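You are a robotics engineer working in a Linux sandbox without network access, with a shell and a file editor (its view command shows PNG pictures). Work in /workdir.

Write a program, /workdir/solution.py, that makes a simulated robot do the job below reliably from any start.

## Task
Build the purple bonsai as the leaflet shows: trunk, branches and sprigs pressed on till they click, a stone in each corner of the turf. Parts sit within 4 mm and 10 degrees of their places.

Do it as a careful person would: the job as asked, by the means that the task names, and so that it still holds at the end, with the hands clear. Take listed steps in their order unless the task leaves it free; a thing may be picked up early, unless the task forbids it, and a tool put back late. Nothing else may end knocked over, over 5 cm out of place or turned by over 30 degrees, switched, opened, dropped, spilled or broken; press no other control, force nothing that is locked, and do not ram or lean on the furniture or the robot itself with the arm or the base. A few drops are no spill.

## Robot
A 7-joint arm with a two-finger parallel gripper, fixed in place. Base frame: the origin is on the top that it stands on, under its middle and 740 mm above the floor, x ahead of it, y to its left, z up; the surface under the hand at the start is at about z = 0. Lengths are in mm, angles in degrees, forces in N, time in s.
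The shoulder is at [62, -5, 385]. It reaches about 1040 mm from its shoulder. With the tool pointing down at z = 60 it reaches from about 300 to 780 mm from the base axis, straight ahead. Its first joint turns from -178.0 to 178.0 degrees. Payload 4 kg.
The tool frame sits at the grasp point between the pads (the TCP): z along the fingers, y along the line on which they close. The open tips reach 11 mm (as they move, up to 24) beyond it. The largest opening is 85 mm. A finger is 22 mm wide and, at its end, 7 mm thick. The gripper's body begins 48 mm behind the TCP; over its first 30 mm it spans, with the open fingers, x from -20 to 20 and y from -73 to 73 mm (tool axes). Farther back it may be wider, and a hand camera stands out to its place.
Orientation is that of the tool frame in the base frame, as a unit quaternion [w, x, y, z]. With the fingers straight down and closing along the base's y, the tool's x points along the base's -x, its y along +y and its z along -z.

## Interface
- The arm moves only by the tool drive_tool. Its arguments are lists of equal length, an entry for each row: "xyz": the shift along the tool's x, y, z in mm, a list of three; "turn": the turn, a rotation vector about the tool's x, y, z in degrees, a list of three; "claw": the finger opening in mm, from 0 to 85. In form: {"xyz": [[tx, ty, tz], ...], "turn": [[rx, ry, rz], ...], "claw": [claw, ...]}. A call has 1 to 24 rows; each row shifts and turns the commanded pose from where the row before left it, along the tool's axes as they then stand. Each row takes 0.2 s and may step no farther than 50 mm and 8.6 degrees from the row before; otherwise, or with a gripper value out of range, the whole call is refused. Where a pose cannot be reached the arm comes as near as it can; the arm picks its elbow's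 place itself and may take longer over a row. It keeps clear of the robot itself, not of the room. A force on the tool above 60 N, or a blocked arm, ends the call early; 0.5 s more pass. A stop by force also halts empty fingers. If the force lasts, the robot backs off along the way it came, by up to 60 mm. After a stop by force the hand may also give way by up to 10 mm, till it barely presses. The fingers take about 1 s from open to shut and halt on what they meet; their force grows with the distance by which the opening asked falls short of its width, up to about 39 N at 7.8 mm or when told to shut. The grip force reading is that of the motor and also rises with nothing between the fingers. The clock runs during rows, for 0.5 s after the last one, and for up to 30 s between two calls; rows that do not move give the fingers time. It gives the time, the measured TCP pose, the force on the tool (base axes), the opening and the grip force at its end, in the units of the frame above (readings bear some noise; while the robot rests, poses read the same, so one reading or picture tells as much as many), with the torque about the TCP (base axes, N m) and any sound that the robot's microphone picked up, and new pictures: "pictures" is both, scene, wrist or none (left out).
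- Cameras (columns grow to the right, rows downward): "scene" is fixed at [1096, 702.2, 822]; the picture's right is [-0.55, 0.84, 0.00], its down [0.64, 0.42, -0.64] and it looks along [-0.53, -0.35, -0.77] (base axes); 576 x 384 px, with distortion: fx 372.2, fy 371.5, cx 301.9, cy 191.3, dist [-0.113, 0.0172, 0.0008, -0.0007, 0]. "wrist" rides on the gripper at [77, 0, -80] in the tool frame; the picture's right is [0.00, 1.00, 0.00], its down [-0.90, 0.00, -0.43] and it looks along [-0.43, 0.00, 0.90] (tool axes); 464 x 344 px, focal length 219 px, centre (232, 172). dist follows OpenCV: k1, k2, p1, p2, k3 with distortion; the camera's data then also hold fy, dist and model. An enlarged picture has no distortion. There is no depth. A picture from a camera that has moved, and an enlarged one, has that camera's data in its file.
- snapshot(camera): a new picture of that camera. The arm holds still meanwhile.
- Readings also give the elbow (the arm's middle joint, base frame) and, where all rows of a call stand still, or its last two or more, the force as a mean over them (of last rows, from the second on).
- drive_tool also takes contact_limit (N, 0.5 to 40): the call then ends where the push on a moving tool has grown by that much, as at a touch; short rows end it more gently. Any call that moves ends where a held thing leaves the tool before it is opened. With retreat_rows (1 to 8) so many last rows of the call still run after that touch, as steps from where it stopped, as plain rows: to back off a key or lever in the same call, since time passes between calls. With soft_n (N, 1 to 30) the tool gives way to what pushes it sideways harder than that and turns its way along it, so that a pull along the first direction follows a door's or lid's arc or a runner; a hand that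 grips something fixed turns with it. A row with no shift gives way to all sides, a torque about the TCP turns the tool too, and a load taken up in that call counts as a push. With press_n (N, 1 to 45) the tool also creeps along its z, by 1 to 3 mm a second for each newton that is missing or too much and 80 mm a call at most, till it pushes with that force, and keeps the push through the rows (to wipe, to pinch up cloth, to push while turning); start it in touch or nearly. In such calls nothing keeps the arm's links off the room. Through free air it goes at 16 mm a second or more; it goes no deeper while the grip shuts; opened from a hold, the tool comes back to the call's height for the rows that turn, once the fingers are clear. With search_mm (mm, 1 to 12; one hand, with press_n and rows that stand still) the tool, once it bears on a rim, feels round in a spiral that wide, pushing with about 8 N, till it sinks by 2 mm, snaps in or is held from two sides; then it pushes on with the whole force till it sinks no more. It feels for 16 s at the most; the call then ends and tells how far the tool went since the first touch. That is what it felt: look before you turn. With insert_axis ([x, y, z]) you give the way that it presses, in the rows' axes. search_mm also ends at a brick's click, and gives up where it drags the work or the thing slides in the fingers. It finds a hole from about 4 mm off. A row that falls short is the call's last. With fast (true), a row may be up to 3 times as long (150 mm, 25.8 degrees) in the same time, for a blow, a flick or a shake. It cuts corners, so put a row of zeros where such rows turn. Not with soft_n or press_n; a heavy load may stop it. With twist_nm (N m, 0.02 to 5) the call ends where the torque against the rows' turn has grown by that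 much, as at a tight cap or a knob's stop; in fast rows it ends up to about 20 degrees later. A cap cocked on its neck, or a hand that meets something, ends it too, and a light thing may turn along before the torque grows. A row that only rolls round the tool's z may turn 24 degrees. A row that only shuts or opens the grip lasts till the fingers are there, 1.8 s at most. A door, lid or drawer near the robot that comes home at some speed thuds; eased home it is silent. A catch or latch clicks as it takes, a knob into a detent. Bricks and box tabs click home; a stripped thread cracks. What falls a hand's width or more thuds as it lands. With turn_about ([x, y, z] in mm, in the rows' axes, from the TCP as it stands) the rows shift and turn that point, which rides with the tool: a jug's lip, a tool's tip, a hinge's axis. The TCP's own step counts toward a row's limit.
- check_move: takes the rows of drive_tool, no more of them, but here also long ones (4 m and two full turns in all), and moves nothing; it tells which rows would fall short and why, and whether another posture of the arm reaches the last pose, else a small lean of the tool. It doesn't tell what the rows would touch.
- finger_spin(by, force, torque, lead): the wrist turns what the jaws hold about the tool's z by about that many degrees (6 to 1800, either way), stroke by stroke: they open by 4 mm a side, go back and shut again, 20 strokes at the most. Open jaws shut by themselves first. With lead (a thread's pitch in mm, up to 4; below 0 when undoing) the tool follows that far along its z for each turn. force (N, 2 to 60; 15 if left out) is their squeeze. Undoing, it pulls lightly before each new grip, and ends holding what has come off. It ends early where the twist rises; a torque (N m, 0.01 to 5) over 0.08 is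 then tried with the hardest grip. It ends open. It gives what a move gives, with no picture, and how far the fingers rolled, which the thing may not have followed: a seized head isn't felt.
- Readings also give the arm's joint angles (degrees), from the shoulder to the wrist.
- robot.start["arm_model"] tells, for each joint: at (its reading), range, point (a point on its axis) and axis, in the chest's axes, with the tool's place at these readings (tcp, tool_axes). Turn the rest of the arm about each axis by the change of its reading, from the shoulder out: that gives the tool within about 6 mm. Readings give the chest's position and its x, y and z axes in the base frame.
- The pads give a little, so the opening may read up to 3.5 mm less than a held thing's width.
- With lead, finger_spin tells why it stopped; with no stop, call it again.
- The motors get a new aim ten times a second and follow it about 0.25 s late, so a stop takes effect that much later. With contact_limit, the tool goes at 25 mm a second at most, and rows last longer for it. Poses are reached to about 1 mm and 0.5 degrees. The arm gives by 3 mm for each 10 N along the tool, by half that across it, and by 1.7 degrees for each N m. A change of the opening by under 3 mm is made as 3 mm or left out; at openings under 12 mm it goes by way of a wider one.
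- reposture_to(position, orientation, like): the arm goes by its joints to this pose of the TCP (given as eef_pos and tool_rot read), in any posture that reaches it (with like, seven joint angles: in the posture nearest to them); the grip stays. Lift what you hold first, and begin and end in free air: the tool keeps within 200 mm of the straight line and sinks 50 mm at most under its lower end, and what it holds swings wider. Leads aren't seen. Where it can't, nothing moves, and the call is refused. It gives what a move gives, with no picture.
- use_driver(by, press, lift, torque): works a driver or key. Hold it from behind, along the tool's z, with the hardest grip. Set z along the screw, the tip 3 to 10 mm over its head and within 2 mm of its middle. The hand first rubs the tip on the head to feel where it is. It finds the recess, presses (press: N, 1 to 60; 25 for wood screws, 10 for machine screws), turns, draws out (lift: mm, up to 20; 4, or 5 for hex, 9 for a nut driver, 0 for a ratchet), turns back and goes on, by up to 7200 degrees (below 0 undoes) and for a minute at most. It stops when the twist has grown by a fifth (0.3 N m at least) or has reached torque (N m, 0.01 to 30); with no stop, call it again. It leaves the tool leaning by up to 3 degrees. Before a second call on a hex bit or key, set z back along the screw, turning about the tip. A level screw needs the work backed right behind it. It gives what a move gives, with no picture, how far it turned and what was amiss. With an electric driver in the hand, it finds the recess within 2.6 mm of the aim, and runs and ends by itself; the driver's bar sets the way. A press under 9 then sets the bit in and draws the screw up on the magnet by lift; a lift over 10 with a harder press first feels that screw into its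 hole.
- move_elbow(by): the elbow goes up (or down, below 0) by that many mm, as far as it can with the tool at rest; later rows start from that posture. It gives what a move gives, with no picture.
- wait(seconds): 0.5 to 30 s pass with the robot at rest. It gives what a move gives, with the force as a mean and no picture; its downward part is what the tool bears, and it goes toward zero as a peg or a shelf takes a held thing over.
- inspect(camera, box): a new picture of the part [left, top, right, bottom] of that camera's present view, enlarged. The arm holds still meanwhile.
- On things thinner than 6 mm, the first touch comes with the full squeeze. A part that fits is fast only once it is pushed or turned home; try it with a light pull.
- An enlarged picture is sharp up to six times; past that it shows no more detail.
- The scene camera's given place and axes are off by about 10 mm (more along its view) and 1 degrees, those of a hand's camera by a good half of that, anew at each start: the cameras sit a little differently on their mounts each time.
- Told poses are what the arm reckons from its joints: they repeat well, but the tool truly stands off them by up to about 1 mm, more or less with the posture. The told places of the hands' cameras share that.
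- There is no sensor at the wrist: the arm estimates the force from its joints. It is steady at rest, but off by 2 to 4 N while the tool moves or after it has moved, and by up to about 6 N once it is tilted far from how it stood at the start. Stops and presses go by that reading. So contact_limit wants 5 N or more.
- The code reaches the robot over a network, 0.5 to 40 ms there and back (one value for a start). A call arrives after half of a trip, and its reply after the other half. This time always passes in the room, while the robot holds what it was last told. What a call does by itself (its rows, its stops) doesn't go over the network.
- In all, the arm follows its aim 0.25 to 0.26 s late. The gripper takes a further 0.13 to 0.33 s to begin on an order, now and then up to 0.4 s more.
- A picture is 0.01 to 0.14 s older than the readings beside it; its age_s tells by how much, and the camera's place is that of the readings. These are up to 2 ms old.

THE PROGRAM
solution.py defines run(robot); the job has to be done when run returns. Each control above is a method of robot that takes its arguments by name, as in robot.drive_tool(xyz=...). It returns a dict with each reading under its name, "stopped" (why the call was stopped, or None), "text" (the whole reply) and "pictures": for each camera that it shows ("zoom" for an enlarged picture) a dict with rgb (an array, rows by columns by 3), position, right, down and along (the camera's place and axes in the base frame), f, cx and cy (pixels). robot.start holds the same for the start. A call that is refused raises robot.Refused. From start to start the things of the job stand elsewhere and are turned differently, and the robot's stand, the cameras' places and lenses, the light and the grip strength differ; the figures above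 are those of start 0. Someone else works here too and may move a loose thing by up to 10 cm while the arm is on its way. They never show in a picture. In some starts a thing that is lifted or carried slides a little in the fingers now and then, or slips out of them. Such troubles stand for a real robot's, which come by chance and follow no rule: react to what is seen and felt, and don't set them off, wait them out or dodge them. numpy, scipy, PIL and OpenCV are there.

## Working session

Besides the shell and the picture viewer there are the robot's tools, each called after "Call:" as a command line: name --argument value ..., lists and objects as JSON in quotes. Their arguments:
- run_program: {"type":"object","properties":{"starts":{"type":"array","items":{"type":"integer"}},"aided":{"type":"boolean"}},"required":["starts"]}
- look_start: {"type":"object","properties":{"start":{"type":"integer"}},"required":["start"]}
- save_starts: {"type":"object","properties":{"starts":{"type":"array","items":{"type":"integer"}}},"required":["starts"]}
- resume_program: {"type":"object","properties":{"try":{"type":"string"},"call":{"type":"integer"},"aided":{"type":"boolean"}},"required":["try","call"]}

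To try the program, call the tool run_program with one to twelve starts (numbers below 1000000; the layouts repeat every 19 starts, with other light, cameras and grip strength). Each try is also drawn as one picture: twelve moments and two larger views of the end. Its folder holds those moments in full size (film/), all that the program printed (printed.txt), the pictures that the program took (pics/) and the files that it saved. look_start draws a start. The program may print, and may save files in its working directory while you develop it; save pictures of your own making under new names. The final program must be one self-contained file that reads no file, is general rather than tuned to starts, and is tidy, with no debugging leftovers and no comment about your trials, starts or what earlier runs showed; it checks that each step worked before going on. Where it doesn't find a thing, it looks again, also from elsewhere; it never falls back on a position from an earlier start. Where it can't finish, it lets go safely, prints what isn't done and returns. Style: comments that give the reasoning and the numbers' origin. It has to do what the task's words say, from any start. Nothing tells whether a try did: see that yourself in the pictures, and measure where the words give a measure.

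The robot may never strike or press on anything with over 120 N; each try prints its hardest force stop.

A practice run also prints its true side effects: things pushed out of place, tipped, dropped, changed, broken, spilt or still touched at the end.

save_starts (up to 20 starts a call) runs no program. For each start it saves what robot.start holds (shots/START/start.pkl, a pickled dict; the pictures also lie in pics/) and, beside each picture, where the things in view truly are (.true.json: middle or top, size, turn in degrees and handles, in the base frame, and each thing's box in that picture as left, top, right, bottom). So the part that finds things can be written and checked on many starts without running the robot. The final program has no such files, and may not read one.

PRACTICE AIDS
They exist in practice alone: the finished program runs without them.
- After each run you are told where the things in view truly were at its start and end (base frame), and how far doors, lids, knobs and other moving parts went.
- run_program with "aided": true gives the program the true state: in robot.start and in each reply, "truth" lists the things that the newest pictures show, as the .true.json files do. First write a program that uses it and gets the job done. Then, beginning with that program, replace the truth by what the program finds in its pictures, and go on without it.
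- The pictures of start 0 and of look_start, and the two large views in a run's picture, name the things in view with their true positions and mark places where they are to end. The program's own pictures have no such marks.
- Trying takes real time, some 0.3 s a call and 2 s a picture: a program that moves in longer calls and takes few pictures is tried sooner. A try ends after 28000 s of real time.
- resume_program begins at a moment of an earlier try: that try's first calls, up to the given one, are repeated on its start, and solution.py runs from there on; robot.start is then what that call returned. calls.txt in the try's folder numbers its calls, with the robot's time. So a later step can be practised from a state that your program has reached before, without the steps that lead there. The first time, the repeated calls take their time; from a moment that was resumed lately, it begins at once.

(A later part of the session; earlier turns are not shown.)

```bash
cd /workdir && cat src/85_hold.py
```

```text
# ---------------------------------------------------------------- taking, holding and laying down

EASE = 5  # how much wider than a part the fingers open to leave it


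class Step:
    """One part's place on the planter or on its mate, and how far the peg or pin there goes into it."""

    def __init__(self, name, kind, place, depth=0.0, mate=None):
        self.name, self.kind, self.place, self.depth, self.mate = name, kind, place, depth, mate
        self.measured = None  # where the part is seen to sit: the pegs leave it about 3 degrees of play
        self.fast = kind is STONE  # whether it needs no more pressing
        # The ways to leave it there: a sprig is round, and the rim may keep the fingers from setting a stone quite down.
        self.ways = level_poses([0, 0, 0], 15 if kind is SPRIG else 360)
        if kind is STONE:
            self.ways = pose(np.outer(np.arange(9), UP))

    @property
    def seat(self):
        """The part's pose in the planter's frame."""
        if self.measured is not None:
            return self.measured
        return self.place if self.mate is None else self.mate.seat @ self.place


def leaflet_steps():
    """In the leaflet's order. Within one of its pictures the lower pins come first, while the hand has room there."""
    trunk = Step("trunk", TRUNK, TRUNK_SEAT, 17.4)
    branches = {colour: Step(BRANCHES[colour].name, BRANCHES[colour], pose(top, rot(azimuth * UP)), PEG_LENGTH, trunk)
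                for colour, (top, azimuth) in STUBS.items()}
    steps = [*(Step(f"stone {k + 1}", STONE, place) for k, place in enumerate(STONE_PLACES)), trunk, *branches.values()]
    for mates in ((trunk, branches["blue"]), [branches["red"]], [branches["yellow"]]):
        sprigs = [Step(f"sprig {k + 1} on the {mate.name}", SPRIG, pose(pin), PIN_LENGTH, mate)
                  for mate in mates for k, pin in enumerate(mate.kind.pins)]
        steps += sorted(sprigs, key=lambda step: step.seat[2, 3])
    return steps


class Handler(Bench):
    def rate(self, poses, grips, obstacles, spare, least=1.2, way=UP):
        """Costs and postures (poses x grips) of the hand at a part that stands at one of these poses."""
        tools = np.reshape(poses, (-1, 1, 4, 4)) @ grips["tool"]
        widths = np.broadcast_to(grips["width"], tools.shape[:2])
        cost, q = rate_grips(self.kin, obstacles, tools.reshape(-1, 4, 4), widths.ravel(), spare, self.arm.joints, least, way)
        return cost.reshape(tools.shape[:2]), q.reshape(*tools.shape[:2], 7)

    def seat_costs(self, step, without):
        """For each firm grip, the cost of putting the part in its place with it."""
        grips, stone = step.kind.grips, step.kind is STONE
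        seat = self.planter.pose @ step.seat @ (step.ways[-1] if stone else np.eye(4))
        cost = self.rate(seat, grips, self.obstacles(without), EASE)[0][0]
        if step.kind is SPRIG:  # grips that differ only by a turn about the stem serve alike
            family = np.unique(grips["tool"][:, 2].round(2) + 0.0, axis=0, return_inverse=True)[1].ravel()
            cost = np.array([cost[family == k].min() for k in range(family.max() + 1)])[family]
        return cost + grips["cost"]

    def way_out(self, part):
        """The direction in which to lift a part: straight up, unless something overhangs it."""
        ways, obstacles = np.vstack([UP, *(heading(np.arange(0, 360, 45.0), e) for e in (60, 35))]), self.obstacles(part)
        room = np.min([obstacles.load_gap(shifted(part.pose, far * ways), part.kind.balls) for far in (12, 25, LIFT)], 0)
        return UP if part.on_peg else ways[np.argmin(short_of(room, 4) - ways[:, 2])]

    def pick_costs(self, part, grips):
        """Grips like those that have failed on the part cost more."""
        cost, q = self.rate(part.pose, grips, self.obstacles(part), part.kind.spare, 0 if part.kind is STONE else 1.2, self.way_out(part))
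        cost[0] += part.on_peg * np.maximum(off_axis(grips["tool"]) - 10, 0) / 4  # pinched far from its socket, it tends to jam
        for tool in part.tried:
            cost[0] += 4 * (norm(grips["tool"][:, :3, 3] - tool[:3, 3]) < 12) * (angle_between(grips["tool"][:, :3, 1], tool[:3, 1]) < 20)
        return cost[0], q[0]

    def spread_out(self, kind, rests, obstacles, count=5, propped=False):
        """These ways for a part to lie, turned every way on the places of the bare table that have the most room
        round them and are in easy reach, and what each costs for being near the table's edge. A branch may also be
        propped up all round the boards."""
        places = apply(self.table, block(np.arange(-540, 541, 20), np.arange(100, 500, 20), [0]))
        room = cKDTree(obstacles.balls[obstacles.balls[:, 2] < 250, :2]).query(places[:, :2])[0]
        merit = np.minimum(room, 130) - 0.3 * np.maximum(np.abs(norm(places[:, :2] - self.kin.shoulder[:2]) - 560) - 120, 0)
        merit -= 60 * short_of(self.to_edge(places), 180)
        merit[obstacles.block_gap((places + 12 * UP)[:, None]) < 10] = -np.inf
        spots = np.array(distinct(pose(places[np.argsort(-merit)]), count, 55, 0))
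        rests = (level_poses(spots[:, :3, 3], 30)[:, None] @ rests).reshape(-1, 4, 4)
        if kind in BRANCHES.values() and propped:
            for board in self.boards:
                edge = loop_balls(rounded(*(board.kind.core[-1, :2] - 18), 1, 0), 0, 45)[:, :3]
                rests = np.vstack([rests, board.pose @ level_poses(edge, 30) @ kind.propped])
            rests = rests[self.to_edge(rests[:, :3, 3]) > 70]
        rests = rests[obstacles.load_gap(shifted(rests, 9 * UP), kind.balls) > 6]
        return rests, 5 * short_of(self.to_edge(apply(rests, kind.middle)), 180)

    def locate(self, part):
        """Looks at a part from two sides, or more if its outline is not clear, and farther round if it is not there."""
        DEV["tag"] = "locate"  # DEV
        kind, views, new = part.kind, [], None
        for elevations in ((88, 70, 55, 42), (88, 70, 55, 42), (55, 42, 30), (70, 55, 42)):
            self.vantage(part.middle, 230, views, elevations, steep=kind is STONE and not views)
            views.append(self.arm.look(part.middle, kind.reach + 55))
            if len(views) > 1:
                found = [p for p in self.take_stock(views, part.middle, kind.reach + 40, {SPRIG, STONE, kind}) if p.kind is kind]
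                new = min(found, key=lambda p: norm(p.middle - part.middle), default=None) or self.confirm(part, views)
                if new is not None:
                    fit([new], new.views, (5, 3, 2, 1.2, 0.8, 0.6))
                    log("located match %.2f" % new.match, new.seen); note_truth(new)  # DEV
                    if new.match > 0.45 and new.seen > 15:
                        break
                elif len(views) > 2:
                    break
        if new is None:
            self.loose = [other for other in self.loose if other is not part]
            self.search(part.middle, kind.reach + 115)
            raise Trouble(f"the {kind.name} is not where it was")
        new.tried = part.tried if norm(new.middle - part.middle) < 6 else []
        new.failures = part.failures
        return new

    def confirm(self, part, views):
        """The finders expect things to lie on something level. One that sits askew on the tree is only fitted anew."""
        part.views = self.screened(views, pot=False)
        fit([part], part.views, (6, 4, 3, 2, 1.2, 0.8))
        if part.match > 0.4 and part.seen > 15 or part.kind is SPRIG and presence(part, part.views) > 0.5:
            self.loose += [] if part in self.loose else [part]
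            return part

    def search(self, middle, radius):
        DEV["tag"] = "search"  # DEV
        self.take_stock(self.look_round(middle, 350, radius + 15, 3), middle, radius, ALL_KINDS)

    def plan_detour(self, part, seat_cost):
        """The ways to take a part and lay it down so that it can be taken better: grips, costs, postures,
        and the rests with their onward costs."""
        kind, obstacles = part.kind, self.obstacles(part)
        # A sprig is round, so once it is held it counts as pinched along its y.
        finals = some_best(np.where((kind is not SPRIG) | (np.abs(kind.grips["tool"][:, 1, 1]) > 0.99), seat_cost, np.inf), 80)
        grips = {key: np.concatenate([kind.grips[key], column]) for key, column in loose_grips(self.kin, obstacles, part).items()}
        cost, q = self.pick_costs(part, grips)
        cost += grips["cost"]
        picks = some_best(cost, 60)
        if not len(picks) or not len(finals):
            raise Trouble(f"the {kind.name} is out of reach")
        grips, cost, q = subset(grips, picks), cost[picks], q[picks]
        held = dict(grips, tool=pose(axes=axis_turns(UP, (kind is SPRIG) * (90 - azimuth_of(grips["tool"][:, :3, 1])))) @ grips["tool"])
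        for spots in (6, 35):
            rests, risk = self.spread_out(kind, kind.rests, obstacles, spots, part.failures < 4)
            total = self.rate(rests, held, obstacles, EASE)[0] + cost
            useful = some_best(total.min(1) + risk, 300)
            rests, total = rests[useful], total[useful]
            lying = pose(rests[:, :3, 3], frame_zy(rests[:, :3, 2], np.cross(UP, rests[:, :3, 2]))) if kind is SPRIG else rests
            onward = (self.rate(lying, subset(kind.grips, finals), obstacles, kind.spare)[0] + seat_cost[finals]).min(1)
            # A poor rest may still lead to a better one, the more likely the nearer it is.
            onward = np.minimum(onward, 20 + norm(rests[:, :3, 3] - self.kin.shoulder) / 100) + risk[useful]
            total = (total + onward[:, None]).min(0, initial=np.inf)
            if total.min() < 16:
                break
        DEV["held"] = held  # DEV
        return grips, total, q, rests, onward

    def choose(self, step):
        """The loose part that is easiest to bring to this step's place, and what each grip costs there."""
        kind = step.kind
        parts = [part for part in self.loose if part.kind is kind]
        if not parts:
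            self.stale = True
            raise Trouble(f"no {kind.name} is to be found")
        parts = [part for part in parts if self.in_planter(part.middle) and part.failures < 3][:1] or parts  # those are in the way
        seat_cost = self.seat_costs(step, parts[0] if len(parts) == 1 else None)
        costs = [self.pick_costs(part, kind.grips)[0] for part in parts]
        ranks = [min((cost + seat_cost).min(), cost.min() + 20, 60) + 4 * part.failures for cost, part in zip(costs, parts)]
        log("ranks", np.array(ranks))  # DEV
        return parts[np.argmin(ranks)], seat_cost

    def fetch(self, step):
        """Takes a part for this step, if need be by way of laying it down otherwise. Returns when it is held ready."""
        kind = step.kind
        for _ in range(4):
            part, seat_cost = self.choose(step)
            part = self.locate(part)
            part.failures += 1  # this counts against it for as long as it is not in its place
            cost, q = self.pick_costs(part, kind.grips)
            log("pick", np.isfinite(cost).sum(), "seat", np.isfinite(seat_cost).sum(), "both", np.isfinite(cost + seat_cost).sum(), "best %.1f" % (cost + seat_cost).min())  # DEV
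            direct = cost + seat_cost
            if direct.min() > 9:
                grips, detour, detour_q, rests, onward = self.plan_detour(part, seat_cost)
                log("detour %.1f" % detour.min(initial=99), len(detour), len(rests))  # DEV
                if detour.min(initial=np.inf) + 3 < direct.min():
                    self.pick(part, grips, detour, detour_q)
                    self.lay_down(rests, onward)
                    continue
            return self.pick(part, kind.grips, direct, q)
        raise Trouble(f"the {kind.name} does not come to lie in a useful way")

    def grasp(self, part, grips, cost, q):
        """Shuts the fingers on a loose part with the cheapest grip that the arm can get to."""
        arm, kind = self.arm, part.kind
        for k in np.argsort(cost)[:8]:
            if np.isfinite(cost[k]):
                arm.grip(grips["width"][k] + kind.spare)
                if self.travel(q[k], part.pose @ grips["tool"][k] @ pose([0, 0, -BACK_OFF]), self.obstacles()):
                    break
        else:
            raise Trouble(f"the {kind.name} is out of reach")
        grip, width = grips["tool"][k], grips["width"][k]
        part.tried = part.tried + [grip]
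        log("grip", k, "cost %.1f" % cost[k], "width", width, "z in part", grip[:3, 2], "at", grip[:3, 3], "z", (part.pose @ grip)[:3, 2])  # DEV
        DEV["tag"] = "before"  # DEV
        view = self.screened([arm.look(part.middle, kind.reach + 12)], pot=part.middle[2] < TURF)
        before = part.pose  # DEV
        if presence(part, view) < 0.3:
            raise Trouble(f"the {kind.name} has been moved")
        fit([part], part.views + view, (5, 3, 2, 1.2, 0.8, 0.6))
        log("sharpened %.1f %.1f" % gap(before, part.pose), "match %.2f" % part.match, part.seen); note_truth(part)  # DEV
        at = part.pose @ grip
        at = shifted(at, max(2.0 - apply(at, hand_corners(width))[:, 2].min(), 0) * UP)
        arm.glide(at @ pose([0, 0, -38]), 15)
        if not arm.line(at, 5, contact_limit=7) or gap(arm.tool, at)[0] < 2.5:
            arm.grip(0)
            arm.rest()
            # The pads read up to 3.5 mm under a part's width, limbs are knotty, a crown gives and a stone may turn.
            if max(width - (14 if kind in (SPRIG, STONE) else 7), 3) < arm.opening < width + 7:
                self.loose.remove(part)
                self.held = Part(kind, inv(arm.tool) @ part.pose, hold_play(kind))
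                self.held.held, self.held.width, self.held.failures = True, self.width_held(kind), part.failures
                return
        arm.grip(width + kind.spare)
        arm.line(arm.aim @ pose([0, 0, -BACK_OFF]), 12)
        raise Trouble(f"the fingers did not get round the {kind.name}")

    def width_held(self, kind):
        """In steps of 3 mm, so that the few shapes of the hand can be kept. A crown springs back to 42 mm."""
        return max(3 * np.ceil(self.arm.opening / 3), 42 * (kind is SPRIG and self.arm.opening > 20))

    def pick(self, part, grips, cost, q):
        arm = self.arm
        self.grasp(part, grips, cost, q)
        at = arm.aim
        if part.on_peg and off_axis(inv(self.held.pose)) > 14:  # rocked about its socket, it does not jam and take the board along
            for heights in np.arange(0, 16, 0.4).reshape(2, -1):
                arm.drive([nudged(at, np.r_[h * UP, 2.5 * heading(110 * h)], apply(part.pose, [0, 0, 6])) for h in heights])
        try:
            if arm.line(shifted(at, LIFT * self.way_out(part)), 5, contact_limit=25) and self.holding():
                raise Trouble(f"the {part.kind.name} does not come free")
            self.measure_held()
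        except Trouble:
            if self.holding():  # what is badly held is not carried about
                arm.line(at, 3, contact_limit=8)
                self.loose.append(part)
                self.let_go()
            raise

    def holding(self):
        """Fingers that are told to shut end at 0 if nothing is between them."""
        self.arm.rest()
        return self.held is not None and self.arm.opening > 2.5

    def measure_held(self):
        """Finds out how the part sits in the fingers now."""
        arm, held = self.arm, self.held
        if not self.holding():
            raise Trouble(f"the {held.kind.name} has slipped out of the fingers")
        DEV["tag"] = "held"  # DEV
        view = arm.look(apply(arm.tool, held.middle), held.kind.reach + 12)
        before = held.pose  # DEV
        found = find_in_hand(held, view, arm.opening)
        held.width = self.width_held(held.kind)
        log("in hand", (held.pose - before)[:3, 3], rotvec(held.pose[:3, :3] @ before[:3, :3].T), "match %.2f" % held.match, held.seen); note_truth(held, arm.tool)  # DEV
        if not found:
            raise Trouble(f"the {held.kind.name} is not to be made out in the fingers")

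    def bring(self, goals, extra=0.0, watched=False):
        """Carries the held part over the best of these goals, and returns that. If it is to be watched there, the
        robot had better not stand in the scene camera's way."""
        held, obstacles = self.held, self.obstacles()
        tools = goals @ inv(held.pose)
        cost, q = rate_grips(self.kin, obstacles, tools, np.full(len(tools), held.width), EASE, self.arm.joints, -2)
        cost += extra
        if watched:
            sight = Obstacles(obstacles.blocks[:1], chain_balls([(*goals[0, :3, 3], 0), (*self.arm.scene.pose[:3, 3], 0)], 10))
            cost += 4 * np.minimum(short_of(np.minimum(sight.hand_gap(tools, held.width), sight.arm_gap(self.kin, np.nan_to_num(q))), 12), 1)
        log("bring", np.sort(cost)[:4], np.argmin(cost))  # DEV
        for k in np.argsort(cost)[:6]:
            if np.isfinite(cost[k]) and self.travel(q[k], shifted(tools[k], LIFT * UP), obstacles):
                return goals[k]
        raise Trouble(f"no way to carry the {held.kind.name} there")

    def let_go(self):
        arm = self.arm
        arm.grip((self.held.width if self.held.kind is SPRIG else arm.opening) + EASE)
        self.held = None
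        arm.line(arm.aim @ pose([0, 0, -BACK_OFF]), 10)

    def lay_down(self, rests=(), onward=()):
        """Lays the held part down in one of these poses. Failing that, it is set down as it hangs in the fingers."""
        arm, held, kind = self.arm, self.held, self.held.kind
        hanging = pose(axes=arm.tool[:3, :3] @ held.pose[:3, :3])
        balls = placed_balls(hanging, kind.balls)
        hanging = shifted(hanging, -np.r_[apply(hanging, kind.middle)[:2], np.min(balls[:, 2] - balls[:, 3])])
        (steady, risk), (askew, more_risk) = (self.spread_out(kind, some, self.obstacles()) for some in (kind.rests, hanging[None]))
        rest = self.bring(np.array([*rests, *steady, *askew]), np.r_[onward, 40 + risk, 46 + more_risk])
        at = rest @ inv(held.pose)
        for _ in range(3):  # the force reading jumps as the arm sets off, and may stop it in mid air
            if not arm.line(shifted(at, -2 * UP), 3, contact_limit=6) or (arm.tool - at)[2, 3] < 3 or not self.holding():
                break
        if not self.holding():
            raise Trouble(f"the {kind.name} has slipped out of the fingers")
        log("laid down at", (arm.tool - at)[:3, 3], rest[:3, 3], rest[:3, 2], "tilt %.0f" % angle_between(rest[:3, 2], UP))  # DEV
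        self.loose.append(Part(kind, arm.tool @ held.pose))
        self.loose[-1].failures = held.failures
        self.let_go()

    def recover(self):
        """After a mishap: lays down what is still held, or looks for what has dropped."""
        if self.holding():
            self.arm.line(shifted(self.arm.tool, 25 * UP), 4, contact_limit=15)  # it may still be on a peg
            self.lay_down()
        elif self.held is not None:
            fallen, self.held = apply(self.arm.tool, self.held.middle), None
            self.arm.grip(30)
            self.search(fallen * [1, 1, 0] + 25 * UP, 200)


def off_axis(tools):
    """How far from the socket's axis grips (in the part's frame) pinch it."""
    return norm(apply(tools, [0, 0, 15])[..., :2])


def subset(grips, rows):
    return {key: column[rows] for key, column in grips.items()}


def some_best(cost, count):
    """Indices of finite costs: the best, and an even spread of the rest for variety."""
    order = np.argsort(cost)[:np.isfinite(cost).sum()]
    rest = order[count // 2:]
    return np.r_[order[:count // 2], rest[::max(2 * len(rest) // count, 1)]].astype(int)
```

```bash
cd /workdir && cat src/80_bench.py src/60_arm.py
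```

```text
# ---------------------------------------------------------------- the work bench: what is where, and moving over it

SPRIG_COUNT, PART_COUNT = 10, 18
BLACK_KINDS = (TRUNK, *BRANCHES.values())
ALL_KINDS = (SPRIG, STONE, *BLACK_KINDS)
LEAFLET = Shape([("white", sheet((-210.4, 210.4), (5, 306)))])
STAND_SCREEN = screen_of([block((-97, 123), (-135, 220), (50, 104)), drum(60, 0, 100, 440, 55, count=8), drum(-55, 175, 100, 600, 35, count=8)])
POT = np.vstack([rounded(117, 72, 14, RIM + 1), rounded(117, 72, 14, 56), rounded(102, 57, 14, 0)])


class Bench:
    def __init__(self, robot):
        self.arm = Arm(robot)
        self.kin = self.arm.kin
        self.planter = self.table = self.leaflet = self.held = None
        self.boards, self.loose = [], []
        self.built = []  # the steps that are done
        self.surveyed, self.stale, self.counted = False, False, 0

    def tree(self):
        return [Part(step.kind, self.planter.pose @ step.seat) for step in self.built]

    def obstacles(self, without=None):
        """Till all things are found, the lowest 130 mm over the table count as taken, and the leaflet as larger."""
        doubt = 3 if self.surveyed else 35
        tent = np.vstack([sheet((-212 - doubt, 212 + doubt), (0, 308 + doubt)) - doubt * EY, block((-212, 212), (0, 260), [0])])
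        rims = [chain_balls([(*a, 3), (*b, 3)], 8) for a, b in ((tent[0], tent[1]), (tent[1], tent[3]), (tent[3], tent[2]))]
        walls = [[0, -1, 0, TABLE_DEPTH - 45], [-1, 0, 0, TABLE_HALF + 250]]  # the bamboo wall's rails; the side wall
        things = [thing for thing in (self.planter, *self.boards, *self.loose, *self.tree()) if thing is not without]
        blocks = [np.float32([[0, 0, 1, 0 if self.surveyed else -130]]), faces(apply(self.leaflet, tent)), *STAND_BLOCKS,
                  *(np.float32([wall] @ inv(self.table)) for wall in walls),
                  *(faces(apply(thing.pose, thing.kind.core)) for thing in things if thing.kind.core is not None)]
        balls = np.vstack([STAND_BALLS, placed_balls(self.leaflet, np.vstack(rims))] + [thing.balls for thing in things])
        if without is not None and without.on_peg:  # the peg inside it is in nobody's way
            balls = balls[norm(balls[:, :3] - apply(without.pose, [0, 0, 6])) > 13]
        return Obstacles(blocks, balls)

    def to_edge(self, points):
        """How far points are inside the table's edges."""
        x, y, _ = np.moveaxis(apply(inv(self.table), points), -1, 0)
        return np.minimum(TABLE_HALF - np.abs(x), np.minimum(y, TABLE_DEPTH - y))

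    def in_planter(self, points, margin=0):
        return np.all(np.abs(apply(inv(self.planter.pose), points)[..., :2]) - margin < [110, 65], -1)

    def travel(self, q, tool, obstacles):
        """To a tool pose, in a posture near q. What is carried keeps off the table's edges, in case it should slip."""
        q, miss = self.kin.refine(tool, q)
        ends = np.array([self.arm.tool[:3, 3], tool[:3, 3]])

        def allowed(places):
            margin = np.minimum(120, (self.to_edge(ends) - 25 + 0.15 * norm((places[:, None] - ends)[..., :2])).min(1))
            return (self.to_edge(places) > margin) | (self.held is None)

        load = self.held.balls if self.held else None
        route = find_route(self.kin, obstacles, self.arm.joints, q, round(self.arm.opening), load, allowed) if miss < 2 else None
        log("route", None if route is None else len(route), "miss %.1f" % miss, q.round())  # DEV
        if route is not None:
            self.arm.follow(route)
        return route is not None

    def vantage(self, target, distance, unlike=(), elevations=(88, 70, 55), rolled=False, steep=False):
        """Shows the hand camera a target, from a side (or with a roll) unlike that of earlier views. The target is
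        put 12 degrees above the picture's middle, away from the fingers."""
        obstacles = self.obstacles()
        sides = np.vstack([heading(np.arange(0, 360, 30.0 if e < 85 else 360), e) for e in elevations])
        sight = target + sides[:, None] * np.arange(55, distance, 12)[:, None]
        hidden = short_of(np.minimum(obstacles.ball_gap(sight, 0), obstacles.block_gap(sight)), 20) if self.surveyed else 0 * sides[:, 0]
        axes = frame_zy(-sides, EY)[:, None] @ axis_turns(UP, np.arange(0, 360, 30.0)) @ rot([-12, 0, 0])
        cameras = pose((target + distance * sides)[:, None], axes).reshape(-1, 4, 4)
        tools = cameras @ inv(self.arm.mount)
        cost, q = best_postures(self.kin, obstacles, [tools], self.arm.joints)
        cost += np.repeat(6 * hidden + 3 * steep * norm(sides[:, :2]), axes.shape[1]) + np.where(obstacles.hand_gap(tools, round(self.arm.opening)) > 25, 0, np.inf)
        for view in unlike:
            cost += 5 * short_of(angle_between(cameras[:, :3, 3] - target, view.pose[:3, 3] - target), 42)
            cost += 3 * rolled * short_of(angle_between(cameras[:, :3, 0], view.pose[:3, 0]), 80)
        if not any(self.travel(q[k], tools[k], obstacles) for k in np.argsort(cost)[:6] if np.isfinite(cost[k])):
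            if distance > 450:
                raise Trouble("no place to look from")
            self.vantage(target, distance + 90, unlike, elevations, rolled, steep)

    def look_round(self, target, distance, radius, count, elevations=(88, 70, 55), from_above=False):
        views = []
        for _ in range(count):
            self.vantage(target, distance, views, elevations, steep=from_above and not views)
            views.append(self.arm.look(target, radius).behind([self.held] if self.held else []))
        return views

    def find_room(self, view):
        planter = self.planter.pose if self.planter else find_planter([view])
        leaflet = None if planter is None else find_leaflet([view], planter)
        if leaflet is not None:
            self.planter = self.planter or Part(PLANTER, planter, play=(15, 15, 0.5, 0.05, 0.05, 5))
            self.leaflet, self.table = leaflet, find_table([view], leaflet)
        return leaflet is not None

    def calibrate(self):
        """Finds the planter, and with it how the two cameras really sit. Returns the views."""
        arm = self.arm
        arm.glide(shifted(arm.aim, max(420 - arm.aim[2, 3], 20) * UP))  # the leaflet is 270 mm high
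        if not self.find_room(arm.scene) and not self.find_room(arm.look(camera="scene")):
            raise Trouble("the planter and the leaflet are not to be seen")
        DEV["tag"] = "cal"  # DEV
        views = []
        for distance in (400, 300, 260, 330, 260, 400):
            middle = apply(self.planter.pose, [0, 0, 60])
            self.vantage(middle, distance, views, rolled=True)
            views.append(arm.look(middle, 130 if distance < 400 else 220))
            if len(views) == 1 and (found := find_planter(views)) is not None:
                self.planter.pose = found
        arm.mount = fit([self.planter], views, (20, 15, 10, 6, 4, 3, 2, 1.2, 0.8, 0.6), NOMINAL_MOUNT)
        ends = self.planter.pose @ level_poses([0, 0, 0], 180)
        self.planter.pose = ends[probe_score(ends, DISC_PROBES, views).argmax()]
        arm.mount = fit([self.planter], views, mount=arm.mount)
        log("planter", self.planter.pose[:3, 3], azimuth_of(self.planter.pose[:3, 0]), "match", self.planter.match, probe_score(ends, DISC_PROBES, views), "mount", arm.mount[:3, 3])  # DEV
        if self.planter.match < 0.4:
            raise Trouble("the planter could not be measured")
        return views

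    def screened(self, views, pot=True):
        """The views, knowing what stands in the way of the loose parts."""
        screens = [STAND_SCREEN, screen_of([sheet((-215, 215), (0, 312))], self.leaflet)] + bool(pot) * [screen_of([POT], self.planter.pose)]
        return [view.behind(screens + self.tree()) for view in views]

    def assembly(self, play, pivot=(0, 0, 0)):
        """The planter and all that is on it, as one body. Stones lie less exactly, so they only hide things."""
        solids, limbs = [(COLOURS[colour], corners) for colour, corners in PLANTER.shape.solids], []
        for step in self.built:
            shape = step.kind.shape
            solids += [("hidden" if step.kind is STONE else COLOURS[colour], apply(step.seat, corners)) for colour, corners in shape.solids]
            limbs += [placed_balls(step.seat, limb) for limb in shape.limbs]
        return Body(Shape(solids, limbs), self.planter.pose, play, pivot=pivot)

    def follow_planter(self, views):
        """Finds the planter again, where it was or elsewhere."""
        found = find_planter(views)
        starts = [self.planter.pose, *([] if found is None else found @ level_poses([0, 0, 0], 180))]
        bodies = []
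        for start in starts:
            if angle_between(start[:3, 0], self.planter.pose[:3, 0]) < 90:
                bodies.append(self.assembly((8, 8, 0.3, 0.05, 0.05, 4)))
                bodies[-1].pose = start
                fit(bodies[-1:], views, (12, 8, 5, 3, 2, 1.2, 0.8))
        log("follow planter", [(b.pose[:3, 3], b.match) for b in bodies])  # DEV
        best = max(bodies, key=lambda body: body.match)
        if best.match > 0.3:
            self.planter.pose = best.pose

    def watch_planter(self):
        """Someone may have moved the planter, or the hand may have dragged it. The scene camera tells."""
        DEV["tag"] = "watch"  # DEV
        middle, body = apply(self.planter.pose, [0, 0, 100]), self.assembly((4, 4, 0.3, 0.05, 0.05, 2))
        view = self.arm.look(middle, 170, "scene")
        fit([body], [view], (7, 5, 3, 2, 1.2, 0.8))
        log("watch", (body.pose - self.planter.pose)[:3, 3], "%.1f" % gap(body.pose, self.planter.pose)[1], "match %.2f" % body.match, body.seen)  # DEV
        if body.seen > 40 and (body.match < 0.3 or np.any(np.greater(gap(body.pose, self.planter.pose), (4, 2)))):
            self.follow_planter([self.arm.look(middle, 300, "scene")])
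            self.follow_planter(self.look_round(apply(self.planter.pose, [0, 0, 100]), 330, 160, 2))
            body, view.play = self.assembly(None), SCENE_DOUBT  # the tree shows that camera's own error better than the rim did
            fit([body], [view], (8, 5, 3, 2, 1.2, 0.8))
            self.arm.scene.pose = view.fitted if body.match > 0.45 else view.pose

    def survey(self, views=()):
        """Looks over both halves of the table with both cameras, and finds everything anew."""
        arm, halves = self.arm, []
        for x in (330, -370):
            DEV["tag"] = "near" if x > 0 else "far"  # DEV
            halves.append(self.look_round(apply(self.table, [x, 240, 20]), 420, 400, 3))
            DEV["tag"] = "scene"  # DEV
            close = arm.look(apply(self.planter.pose, [0, 0, 60]), 150, "scene")
            if not arm.scene_is_calibrated and (found := calibrate_scene(close, self.planter.pose)) is not None:
                arm.scene.pose, arm.scene_is_calibrated = found, True
                self.find_room(arm.scene)
            halves[-1].append(arm.look(apply(self.table, [-x, 240, 20]), 300, "scene"))
        (*near, far_scene), (*far, near_scene) = halves
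        if arm.scene_is_calibrated:
            far_scene.pose = arm.scene.pose
            near, far = near + [near_scene], far + [far_scene]
        if self.counted:
            self.follow_planter([*near, *far])
        leaflet = Body(LEAFLET, self.leaflet, (10, 10, 0.1, 0.1, 0.1, 2))
        fit([leaflet], [view.behind([screen_of([POT], self.planter.pose)]) for view in [*views, *near, *far]], (15, 10, 6, 4, 3, 2))
        log("leaflet match", leaflet.match, (leaflet.pose - self.leaflet)[:3, 3])  # DEV
        self.leaflet, self.surveyed = leaflet.pose, True
        boards = [find_board(kind, self.screened(some), apply(self.table, block(side * np.arange(100, 550, 20), np.arange(100, 450, 20), [0])))
                  for kind, some, side in zip(BOARDS, (near, far), (1, -1))]
        self.boards, self.loose = [board for board in boards if board], []
        self.take_stock([*views, *near, *far], apply(self.table, [0, 300, 0]), 800, ALL_KINDS)
        if self.built and sum(thing.kind is SPRIG for thing in self.loose + self.built) < SPRIG_COUNT:
            self.search_tree()
        self.stale, self.counted = False, len(self.loose) + len(self.built)

    def search_tree(self):
        """A sprig that has dropped may be caught between the twigs."""
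        DEV["tag"] = "tree"  # DEV
        views = self.look_round(apply(self.planter.pose, [0, 0, 170]), 330, 170, 3, (55, 42, 30))
        places = apply(self.planter.pose, block(np.arange(-150, 130, 7), np.arange(-80, 140, 7), np.arange(TURF + 33, 260, 33)))
        views = [view.behind(self.loose) for view in self.screened(views)]
        self.loose += [part for part in find_sprigs(views, places) if not any(norm(part.middle - other.middle) < 25 for other in self.tree())]

    def places(self, middle, radius):
        """A fine grid of points on the table, the boards and the turf, and which of them are in the planter."""
        places = around(middle * [1, 1, 0], radius, 7)
        on_leaflet, in_planter = apply(inv(self.leaflet), places), np.abs(apply(inv(self.planter.pose), places))
        inside = np.all(in_planter < [100, 55, 9], 1)
        free = inside | np.any(in_planter > [112, 67, 9], 1)
        free &= (self.to_edge(places) > -12) & (norm(places - middle * [1, 1, 0]) < radius)
        free &= (np.abs(on_leaflet[:, 0]) > 212) | (on_leaflet[:, 1] < -5)
        for board in self.boards:
            places[np.all(np.abs(apply(inv(board.pose), places)) <= board.kind.core[-1], 1), 2] = BOARD_TOP
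        places[inside, 2] = TURF
        return places[free], inside[free]

    def take_stock(self, views, middle, radius, kinds):
        """Finds the loose parts of these kinds round a point. They replace those that were thought to be there."""
        places, inside = self.places(middle, radius)
        outer, inner = self.screened(views), self.screened(views, pot=False)
        found, turf_too = [], bool(self.counted and inside.any())  # it is bare at first
        for kind, finder in ((SPRIG, find_sprigs), (STONE, find_stones)):
            if kind in kinds:
                found += finder(outer, places[~inside]) + (finder(inner, places[inside]) if turf_too else [])
        for some, level in [(outer, 0)] + [(inner, TURF)] * turf_too:  # the turf is dark and green too
            wanted = [kind for kind in BLACK_KINDS if kind in kinds and all(part.kind is not kind for part in self.built + found)]
            found += find_black_parts(wanted, some, level, lambda p: (self.to_edge(p) > -20) & (norm((p - middle)[:, :2]) < radius + 60)
                                      & (self.in_planter(p, 40) | (level == 0))) if wanted else []
        found = [part for part in found if not any(overlap(part, other) for other in self.tree())]

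        def outdated(old):
            in_sight = sum(view.probe("open", ring(old.middle, 12, 6)).min() > 0.5 for view in outer) >= 2
            return (any(new.kind is old.kind and (old.kind in BLACK_KINDS or norm(new.middle - old.middle) < 25) for new in found)
                    or old.kind in kinds and in_sight and norm((old.middle - middle)[:2]) < radius - 25)

        self.loose = [old for old in self.loose if not outdated(old)] + found
        for part in found:
            part.views = inner if part.middle[2] > TURF else outer
        log("stock", [(p.kind.name[:5], *p.middle.round().astype(int).tolist(), round(float(angle_between(p.pose[:3, 2], UP)))) for p in found], len(self.loose))  # DEV
        return found


# ---------------------------------------------------------------- driving the arm

class Arm:
    """The robot's controls, with what has to be remembered between calls."""

    def __init__(self, robot):
        self.robot, self.reading = robot, robot.start
        self.kin = Kinematics(robot.start)
        self.aim = self.tool  # rows count from the commanded pose, not from the measured one
        self.claw = 85.0
        self.mount = NOMINAL_MOUNT
        self.scene = View(robot.start["pictures"]["scene"], robot_body(self.kin, self.joints, self.opening), self.tool)
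        self.wrist = robot.start["pictures"]["wrist"]
        self.settled, self.scene_is_calibrated = True, False
        self.clicks = 0  # how many snaps the microphone has heard

    @property
    def tool(self):
        w, x, y, z = self.reading["tool_rot"]
        return pose(self.reading["eef_pos"], Rotation.from_quat([x, y, z, w]).as_matrix())

    @property
    def joints(self):
        return np.array(self.reading["joint angles"], float)

    @property
    def opening(self):
        return float(self.reading["grip_width"])

    @property
    def force(self):
        return np.array(self.reading["ft_force"], float)

    def call(self, control, **arguments):
        try:
            self.reading = getattr(self.robot, control)(**arguments)
        except self.robot.Refused as refusal:
            raise Trouble(f"{control} was refused: {refusal}") from None
        self.settled = False
        DEV["cpu"] = time.process_time()  # DEV
        self.listen(self.reading)
        log(control, {k: v for k, v in arguments.items() if k not in ("xyz", "turn", "claw", "like", "orientation", "position")}, "->", brief(self.reading))  # DEV
        return self.reading["stopped"]

    def listen(self, reply):
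        heard = [line for line in reply["text"].splitlines() if line.startswith("heard")]
        self.clicks += sum(line.count("snap") + line.count("click") for line in heard)

    def drive(self, poses, **options):
        """Rows through these poses. Returns why the call was stopped, or None."""
        steps = inv(np.array([self.aim, *poses[:-1]])) @ np.array(poses)
        stopped = self.call("drive_tool", xyz=steps[:, :3, 3].tolist(), turn=rotvec(steps[:, :3, :3]).tolist(),
                            claw=[self.claw] * len(poses), **options)
        self.aim = self.tool if stopped or "press_n" in options or gap(self.tool, poses[-1])[0] > 6 else poses[-1]
        return stopped

    def line(self, target, step=25.0, **options):
        """Straight to a pose, ending with a still row in which the arm catches up."""
        distance, angle = gap(self.aim, target)
        count = int(np.clip(np.ceil(max(distance / step, angle / 6)), 1, 23))
        return self.drive([between(self.aim, target, k / count) for k in range(1, count + 1)] + [target], **options)

    def glide(self, target, step=25.0):
        """A straight move that should meet nothing."""
        stopped = self.line(target, step)
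        if stopped or gap(self.tool, target)[0] > 6:
            raise Trouble(f"a straight move fell short ({stopped})")
        self.settled = True

    def ease(self):
        """After a push the arm is still wound up; it gives 1.5 to 3 mm for each 10 N."""
        for _ in range(4):
            if self.force[2] > 6:
                self.drive([shifted(self.aim, 0.17 * self.force[2] * UP)] * 2)

    def grip(self, opening):
        opening = float(np.clip(opening, 0, 85))
        if opening != self.claw:
            self.claw = opening
            self.drive([self.aim])

    def rest(self):
        if not self.settled:
            self.call("wait", seconds=0.5)
            self.settled = True

    def follow(self, route):
        """Goes through postures in short hops. On a long one the robot may choose a way of its own, which takes no
        account of the room."""
        for goal in route:
            start = self.joints
            hops = int(max(np.abs(goal - start) @ JOINT_WEIGHT / 70, np.abs(goal - start).max() / 45)) + 1
            for share in np.arange(1, hops + 1) / hops:
                self.hop(start + share * (goal - start))

    def hop(self, q, splits=2):
        target = self.kin.forward(q)
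        x, y, z, w = Rotation.from_matrix(target[:3, :3]).as_quat().tolist()
        t0, q0 = self.reading["t"] + time.process_time() - DEV.get("cpu", 0), self.joints  # DEV
        try:
            stopped = self.call("reposture_to", position=target[:3, 3].tolist(), orientation=[w, x, y, z], like=q.tolist())
        except Trouble:
            log("   REFUSED hop", q0, q)  # DEV
            if splits == 0:
                raise
            self.hop((self.joints + q) / 2, splits - 1)
            return self.hop(q, splits - 1)
        log("   dq", (self.joints - q).round(), "dt %.1f" % (self.reading["t"] - t0), q0.round(), q.round())  # DEV
        self.aim = target
        if stopped or gap(self.tool, target)[0] > 10:
            self.aim = self.tool
            raise Trouble(f"the arm was stopped on its way ({stopped or 'it met something'})")

    def camera(self):
        """The hand camera as it stands, without a new picture."""
        return View(self.wrist, hand_body(self.opening), self.tool, self.mount)

    def look(self, at=None, radius=None, camera="wrist"):
        """A new picture: the whole view, or enlarged to show a ball of this radius round a point."""
        self.rest()
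        whole = self.camera() if camera == "wrist" else self.scene
        if at is None or not whole.shows(at):
            reply = self.robot.snapshot(camera=camera)
        else:
            middle, depth = whole.project(at)
            share = np.clip(2 * radius * whole.focal[1] / depth / whole.size[1], 1 / 6, 1)
            corner = np.clip(middle - share * whole.size / 2, 0, (1 - share) * whole.size)
            reply = self.robot.inspect(camera=camera, box=[*corner.tolist(), *(corner + share * whole.size).tolist()])
        self.listen(reply)
        self.reading = dict(self.reading, t=reply.get("t", self.reading["t"])); DEV["cpu"] = time.process_time()  # DEV
        picture = reply["pictures"].get("zoom") or reply["pictures"][camera]
        DEV["truth"] = reply.get("truth")  # DEV
        if camera == "wrist":
            view = View(picture, hand_body(self.opening), self.tool, self.mount)
        else:
            view = View(picture, robot_body(self.kin, self.joints, self.opening), self.tool)
            view.pose = self.scene.pose
        keep(view, picture, self)  # DEV
        return view
```

```bash
cd /workdir && cat src/40_parts.py
```

```text
PIN_LENGTH, PEG_LENGTH = 11.5, 13.0
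ALL_ROUND = np.arange(0, 360, 15.0)


def drum_balls(x, y, low, high, radius):
    """Balls (x, y, z, radius) that fill an upright cylinder, for collision checks."""
    r = min(radius, (high - low) / 2, max(0.42 * radius, 4.0))
    levels = np.linspace(low + r, high - r, int((high - low - 2 * r) / r) + 2)
    count = int(np.ceil(2 * np.pi * (radius - r) / r)) if radius - r > 2 else 0
    if count == 0:
        return np.array([[x, y, z, radius] for z in np.clip(levels, low + radius / 2, high - radius / 2)])
    middles = np.vstack([ring([x, y, z], radius - r, count) for z in levels] + [[x, y, low + r], [x, y, high - r]])
    return np.column_stack([middles, np.full(len(middles), r)])


def chain_balls(chain, spacing=4.0):
    chain = np.asarray(chain, float)
    along = np.r_[0, np.cumsum(norm(np.diff(chain[:, :3], axis=0)))]
    at = np.linspace(0, along[-1], int(along[-1] / spacing) + 2)
    return np.column_stack([np.interp(at, along, column) for column in chain.T])


def loop_balls(corners, radius, spacing):
    return chain_balls([(*corner, radius) for corner in (*corners, corners[0])], spacing)


def placed_balls(T, balls):
    return np.column_stack([apply(T, balls[:, :3]), balls[:, 3]])


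def grips_on(middle, axis, width, cost, depths=(6, 13)):
    """Ways to pinch a cylinder: the closing line turned round its axis, the fingers leant about that line (at 0
    they point against the axis), their tips so deep past the middle. A slanting pad reaches deeper with its corner,
    so its tip may stay short. Rows of (tool pose, width, cost)."""
    axis = unit(axis)
    first = frame_zy(-axis, EY if abs(axis[1]) < 0.9 else EX)
    grips = []
    for lean in np.arange(-120, 121, 15.0):  # no hand gets at a part's place from below
        across, along = abs(np.sin(np.radians(lean))), abs(np.cos(np.radians(lean)))
        for depth in depths:
            least = depth == min(depths)
            depth -= 9 * along * least * (across > 0.6)
            grips += [(pose(middle, rot(axis * turn) @ first @ rot([0, lean, 0])) @ pose([0, 0, depth - tip_depth(width)]),
                       width, cost + 0.4 * least) for turn in ALL_ROUND]
    return grips


def presses_on(top, width, turns, leans):
    """Ways to set the fingertips' lowest edge on a level face, with what stands on it (so wide) between them."""
    return [(pose(top, rot(turn * UP) @ rot(180 * EX) @ rot(lean * EY)) @ pose([11 * np.sign(lean), 0, -tip_depth(width)]),
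             width, abs(lean) / 15) for turn in turns for lean in leans]


def columns(rows):
    return dict(zip(("tool", "width", "cost"), map(np.array, zip(*rows))))


class Kind:
    """A sort of part: its look, its bulk, and how to hold it. The `firm` grips serve to put it in its place, the
    `presses` to push it home from above. The `holds` (x, y, z, radius) are where it can be pinched anyhow, to lay
    it down another way."""

    def __init__(self, name, shape, balls, firm=(), holds=(), presses=(), spare=12, pins=(), core=None, collars=()):
        self.name, self.shape, self.balls, self.spare, self.pins = name, shape, np.vstack(balls), spare, pins
        self.firm, self.presses, self.holds = columns(firm), columns(presses), np.array(holds, float)
        self.core, self.collars = core, dict(collars)
        self.middle = (self.balls[:, :3].min(0) + self.balls[:, :3].max(0)) / 2
        self.reach = np.max(norm(self.balls[:, :3] - self.middle) + self.balls[:, 3])

    @cached_property
    def grips(self):
        return self.pinches(*self.firm.values())

    def pinches(self, tools, widths, costs):
        """Those grips that really pinch the part, and whose hand clears it when coming in `spare` mm wider."""
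        # Limbs are bent and knotty: the pads meet whatever stands out most between them.
        x, y, z = apply(inv(tools), self.balls[:, :3]).transpose(2, 0, 1)
        tip = tip_depth(widths)[:, None]
        aside = np.hypot(np.maximum(np.abs(x) - 11, 0), np.maximum(np.abs(z - tip + 19) - 19, 0))
        between_pads = (aside < self.balls[:, 3]) & (np.abs(y) < widths[:, None] / 2 + 8)
        bulge = np.sqrt(np.maximum(self.balls[:, 3] ** 2 - aside ** 2, 0))
        high, low = np.where(between_pads, y + bulge, -99).max(1), np.where(between_pads, y - bulge, 99).min(1)
        knotty = high - low - widths
        tools = tools @ pose(np.outer((high + low) / 2 * (knotty > 1), EY))
        free = knotty < (9 if self is STONE else 6)
        widths = widths + 3 * np.ceil(np.maximum(knotty - 1, 0) / 3)
        for width in np.unique(widths[free]):
            rows = free & (widths == width)
            gaps = [gap_to_balls(tools[rows], width, self.balls, slice(2, None), most=5) + 1]
            gaps += [gap_to_balls(tools[rows] @ pose([0, 0, -back]), width + self.spare, self.balls, most=5)
                     for back in (0, 15, 30, 50)]
            free[rows] = np.min(gaps, 0) > 2.5
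        return dict(tool=tools[free], width=widths[free], cost=(costs + 0.2 * np.maximum(knotty, 0))[free])

    @cached_property
    def rests(self):
        """The poses in which it lies on a level top at z = 0, its middle over the origin. They are the faces of its
        hull that have the centre of mass well inside. A sprig lies on its crown's side."""
        if self is STONE:
            return np.eye(4)[None]
        if self is SPRIG:
            return pose([-30, 0, 21.5], rot(90 * EY) @ axis_turns(UP, np.array([0, 35, 145, 180, 215, 325])))
        corners = np.vstack([corners for _, corners in self.shape.pieces(np.array([1e4, 0, 0]))])
        centre = np.average(self.balls[:, :3], 0, self.balls[:, 3] ** 2)
        faces_down = []
        for plane in ConvexHull(corners).equations:
            T = pose(axes=frame_zy(-plane[:3], unit([0.31, 0.83, 0.47])).T)
            points = apply(T, corners - centre)
            feet = points[points[:, 2] < points[:, 2].min() + 0.5, :2]
            inside = -ConvexHull(feet, qhull_options="QJ").equations[:, 2].max() if len(feet) > 3 else 0
            if inside > 7 and -points[:, 2].min() < 42:  # with less it rolls off the socket's round edge
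                faces_down.append((inside, shifted(T, np.r_[-apply(T, self.middle)[:2], -apply(T, corners)[:, 2].min()])))
        rests = []
        for _, T in sorted(faces_down, key=lambda face: -face[0]):
            if all(angle_between(T[2, :3], other[2, :3]) > 20 for other in rests):
                rests.append(T)
        return np.array(rests)

    @cached_property
    def propped(self):
        """On a bare top a branch rolls over. With its main limb on a board's edge it stands on its socket, leaning by
        under 10 degrees. This is that pose, with the origin under the point that bears on the board."""
        for lean in np.arange(0, 15, 0.25):
            T = nudged(np.eye(4), [0, 0, 0, 0, lean, 0], 10.4 * EX)
            x, y, z, radius = min(placed_balls(T, chain_balls(self.shape.limbs[0])), key=lambda ball: ball[2] - ball[3])
            if z - radius < BOARD_TOP:
                return shifted(T, [-x, -y, 0])


def twig_solids(x, y, z):
    """A twig's end: a black cup with its top at z, and the green pin on it."""
    return [("green", drum(x, y, z, z + PIN_LENGTH, 2.35, count=16)), ("black", drum(x, y, z - 7.8, z, 4.35, 5.75, 16))]


def twig_balls(x, y, z):
    return np.vstack([chain_balls([(x, y, z, 2.4), (x, y, z + PIN_LENGTH - 2, 2.4)], 3), [x, y, z - 3.5, 6]])


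def limb_holds(limbs):
    return [(*ball[:3], round(ball[3])) for limb in limbs for ball in chain_balls(limb, 9)[1:] if ball[3] > 3]


def branch_kind(name, colour, limbs, pins):
    """Held by its socket, a branch takes the press straight along the peg. Held by its main limb, it can only be set
    on the peg, and best with the socket near by and on the hand camera's side."""
    solids = [(colour, drum(0, 0, 0, 10.2, 10.37)), ("black", drum(0, 0, 10.2, 25, 10.15))]
    balls = [drum_balls(0, 0, 0, 25, 10.3)] + [chain_balls(limb) for limb in limbs] + [twig_balls(*pin) for pin in pins]
    holds = limb_holds(limbs) + [(0, 0, z, 10.5) for z in (6, 10, 14, 18)] + [(x, y, z - 3, 5.5) for x, y, z in pins]
    firm = grips_on([0, 0, 15], UP, 21, 0)
    for before, ball, after in zip(*(np.array(limbs[0])[k:] for k in range(3))):
        if 15 < ball[0] < 62:
            firm += [(tool, width, cost + 2.0 * (tool[0, 0] > 0))
                     for tool, width, cost in grips_on(ball[:3], (after - before)[:3], 12, 2.5 + ball[0] / 30, (8,))]
    return Kind(name, Shape(solids + [s for pin in pins for s in twig_solids(*pin)], limbs), balls, firm, holds,
                presses_on([0, 0, 25], 13, (0, 180), (-24, -12, 0, 12, 24)), pins=pins, collars={colour: (0, 0, 5)})


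# The tops of the trunk's collars, with the heading of the branch that goes on each; and its own pin.
STUBS = {"red": ((-40, 0, 62), 180), "yellow": ((42, 0, 82), 0), "blue": ((-2, 42, 102), 90)}
TRUNK_TIP = (0, -12, 166)


def trunk_kind():
    """It is held by its upper stem, as the planter's rim leaves no room at its foot. Held by a collar, it can only
    be set on its peg: a push so far off the axis would jam it."""
    solids = [("black", drum(0, 0, 0, 39, 15.5))] + twig_solids(*TRUNK_TIP)
    balls = [drum_balls(0, 0, 0, 39, 15.5), twig_balls(*TRUNK_TIP)] + [chain_balls(limb) for limb in TRUNK_LIMBS]
    holds = limb_holds(TRUNK_LIMBS) + [(0, 0, z, 15.5) for z in (8, 16, 24, 32)] + [(*(TRUNK_TIP - 3 * UP), 5.5)]
    stem = np.array(TRUNK_LIMBS[0])
    firm = [grip for k in (7, 10, 11) for grip in grips_on(stem[k, :3], stem[k + 1, :3] - stem[k - 1, :3], round(2 * stem[k, 3]), 0)]
    for colour, ((x, y, z), _) in STUBS.items():
        solids += [(colour, drum(x, y, z - 7.9, z, 10.45)), ("black", drum(x, y, z - 12.9, z - 7.9, 7.5, 10.05)),
                   ("hidden", block((x - 4.3, x + 4.3), (y - 4.3, y + 4.3), (z, z + PEG_LENGTH)))]  # mirrors its surroundings
        balls += [drum_balls(x, y, z - 10, z, 10.45), drum_balls(x, y, z, z + PEG_LENGTH, 5)]
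        holds += 2 * [(x, y, z - 4, 10.5)] + [(x, y, z + 6, 4.5)]
        firm += grips_on([x, y, z - 4], UP, 21, 2.5, depths=(7, 12))
    return Kind("trunk", Shape(solids, TRUNK_LIMBS), balls, firm, holds, presses_on(TRUNK_TIP, 5, ALL_ROUND, (-15, 0, 15)),
                pins=[TRUNK_TIP], collars={colour: top - 4 * UP for colour, (top, _) in STUBS.items()})


CROWN = np.array([0, 0, 43.0])  # the middle of a sprig's crown, which is 42 mm thick and 36 mm long


def sprig_shape(squeeze=1.0):
    """The smooth stem is what can be measured; the ragged crown only hides it. A grip flattens both (along y)."""
    crown = np.vstack([ring([0, 0, z], radius, 16) for z, radius in ((21, 12), (28, 22), (43, 26), (58, 21), (65, 9))])
    return Shape([("lilac", drum(0, 0, 0, 24, 5.9) * [1, squeeze, 1]), ("hidden", crown)])


def sprig_kind():
    # Only a stem that leans toward the hand camera is seen past the crown.
    firm = [(tool, width, cost + 2.0 * np.clip(1 + tool[2, 0] / 0.4, 0, 1) + 1.0 * (tool[2, 2] > 0.1))
            for tool, width, cost in grips_on(CROWN, UP, 42, 0, depths=(8, 14))]
    return Kind("sprig", sprig_shape(), [drum_balls(0, 0, 24, 60, 21.5), drum_balls(0, 0, 0, 26, 6)], firm,
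                [(0, 0, 35, 21), (*CROWN, 21), (0, 0, 51, 21), (0, 0, 8, 6)], presses_on([0, 0, 60], 0, ALL_ROUND, (-40, -20, 0, 20, 40)), spare=14)


def stone_kind():
    balls = [[x, y, 10, 10] for x in (-7, 0, 7) for y in (-3.3, 3.3)]
    # From above, as tilted pads would roll it. Across, it is widest 14 mm up, so the fingertips may stay above its
    # middle and clear the rim in a corner of the turf. Along, it is widest in the middle and squirts out of such a grip.
    firm = [(pose([0, 0, 10], rot(turn * UP) @ rot(180 * EX) @ rot(lean * EY)) @ pose([0, 0, depth - abs(lean) / 15 - tip_depth(width)]),
             width, cost + abs(lean) / 30)
            for turns, width, depth, cost in (((0, 180), 27, 2, 0), ((0, 180), 27, -1, 4), ((90, 270), 35, 3.5, 1))
            for turn in turns for lean in (-30, -15, 0, 15, 30)]
    return Kind("stone", Shape([("stone", STONE_CORNERS)]), [balls], firm, [(0, 0, 10, 13.5)], spare=9)


def rounded(a, b, radius, z):
    """The outline of a level rectangle with half sides a and b and round corners."""
    return np.vstack([[sx * (a - radius), sy * (b - radius), z] + radius * heading(np.arange(0, 91, 15.0) + 90 * quarter)
                      for quarter, (sx, sy) in enumerate([(1, 1), (-1, 1), (-1, -1), (1, -1)])])


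# The planter's origin is the middle of its foot; its label faces -y, and the peg stands 10 mm left of the middle.
TURF, RIM = 56.0, 73.7
TRUNK_SEAT = pose([-10, 0, 64.6])
STONE_PLACES = [pose([x, y, TURF]) for x in (-74, 74) for y in (-34, 34)]


def planter_kind():
    lip = np.vstack([rounded(113, 68.1, 12.6, RIM), rounded(114.7, 69.8, 14.3, RIM - 1.7), rounded(114.7, 69.8, 14.3, 58.4)])
    pot = np.vstack([rounded(108, 63, 14, 58.4), rounded(100, 55, 14, 0)])
    shape = Shape([("white", lip), ("hidden", pot), ("grey", drum(-10, 0, 64.4, 64.6, 19.2))])
    walls = [loop_balls(rounded(110.4, 65.4, 10, RIM - 4.5), 4.6, 5), loop_balls(rounded(108.5, 63.5, 10, 60), 6.3, 8)]
    return Kind("planter", shape, walls + [drum_balls(-10, 0, 52, 64.6, 19.2), drum_balls(-10, 0, 64, 82, 7.5)],
                core=block((-108, 108), (-63, 63), (0, TURF - 1)))


def board_kind(name, a, b, pegs, radius):
    """A board 14 mm thick with half sides a and b, and pegs 13 mm high. Its edges are faint, hence 2 mm more bulk."""
    core = block((-a, a), (-b, b), (0, BOARD_TOP))
    balls = [loop_balls(block((5 - a, a - 5), (5 - b, b - 5), [7])[[0, 1, 3, 2]], 7, 6)]
    balls += [[[x, y, z, radius] for z in (17, 23)] for x, y in pegs]
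    return Kind(name, Shape([]), balls, pins=[(x, y, BOARD_TOP + 4) for x, y in pegs], core=core)


BOARD_TOP = 14.0
BOARDS = [board_kind("sprig board", 100, 135, block((-75, 0, 75), (-112.5, -37.5, 37.5, 112.5), [0])[:, :2], 4),
          board_kind("branch board", 115, 150, [(-76, 85), (65, 75), (30, -6), (-33, -121)], 8)]


PLANTER, STONE, TRUNK, SPRIG = planter_kind(), stone_kind(), trunk_kind(), sprig_kind()
BRANCHES = {
    "red": branch_kind("long branch", "red", LONG_LIMBS, [(100, 0, 44), (57, 34, 56), (52, -34, 62)]),
    "yellow": branch_kind("short branch", "yellow", SHORT_LIMBS, [(84, 0, 42), (40, -34, 54), (42, 34, 60)]),
    "blue": branch_kind("forked branch", "blue", FORKED_LIMBS, [(72, 0, 44), (26, 31, 58), (30, -31, 62)])}


class Part(Body):
    def __init__(self, kind, at, play=(4, 4, 4, 6, 6, 6)):
        super().__init__(kind.shape, at, play, pivot=kind.middle)
        self.kind, self.views = kind, []
        self.tried, self.failures = [], 0  # the grips that have failed on it, and how often it has as a whole

    @property
    def on_peg(self):
        """Whether it stands upright on a board."""
        return self.kind is not STONE and self.pose[2, 2] > 0.99 and abs(self.pose[2, 3] - BOARD_TOP) < 5

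    @property
    def middle(self):
        return apply(self.pose, self.kind.middle)

    @property
    def balls(self):
        return placed_balls(self.pose, self.kind.balls)
```

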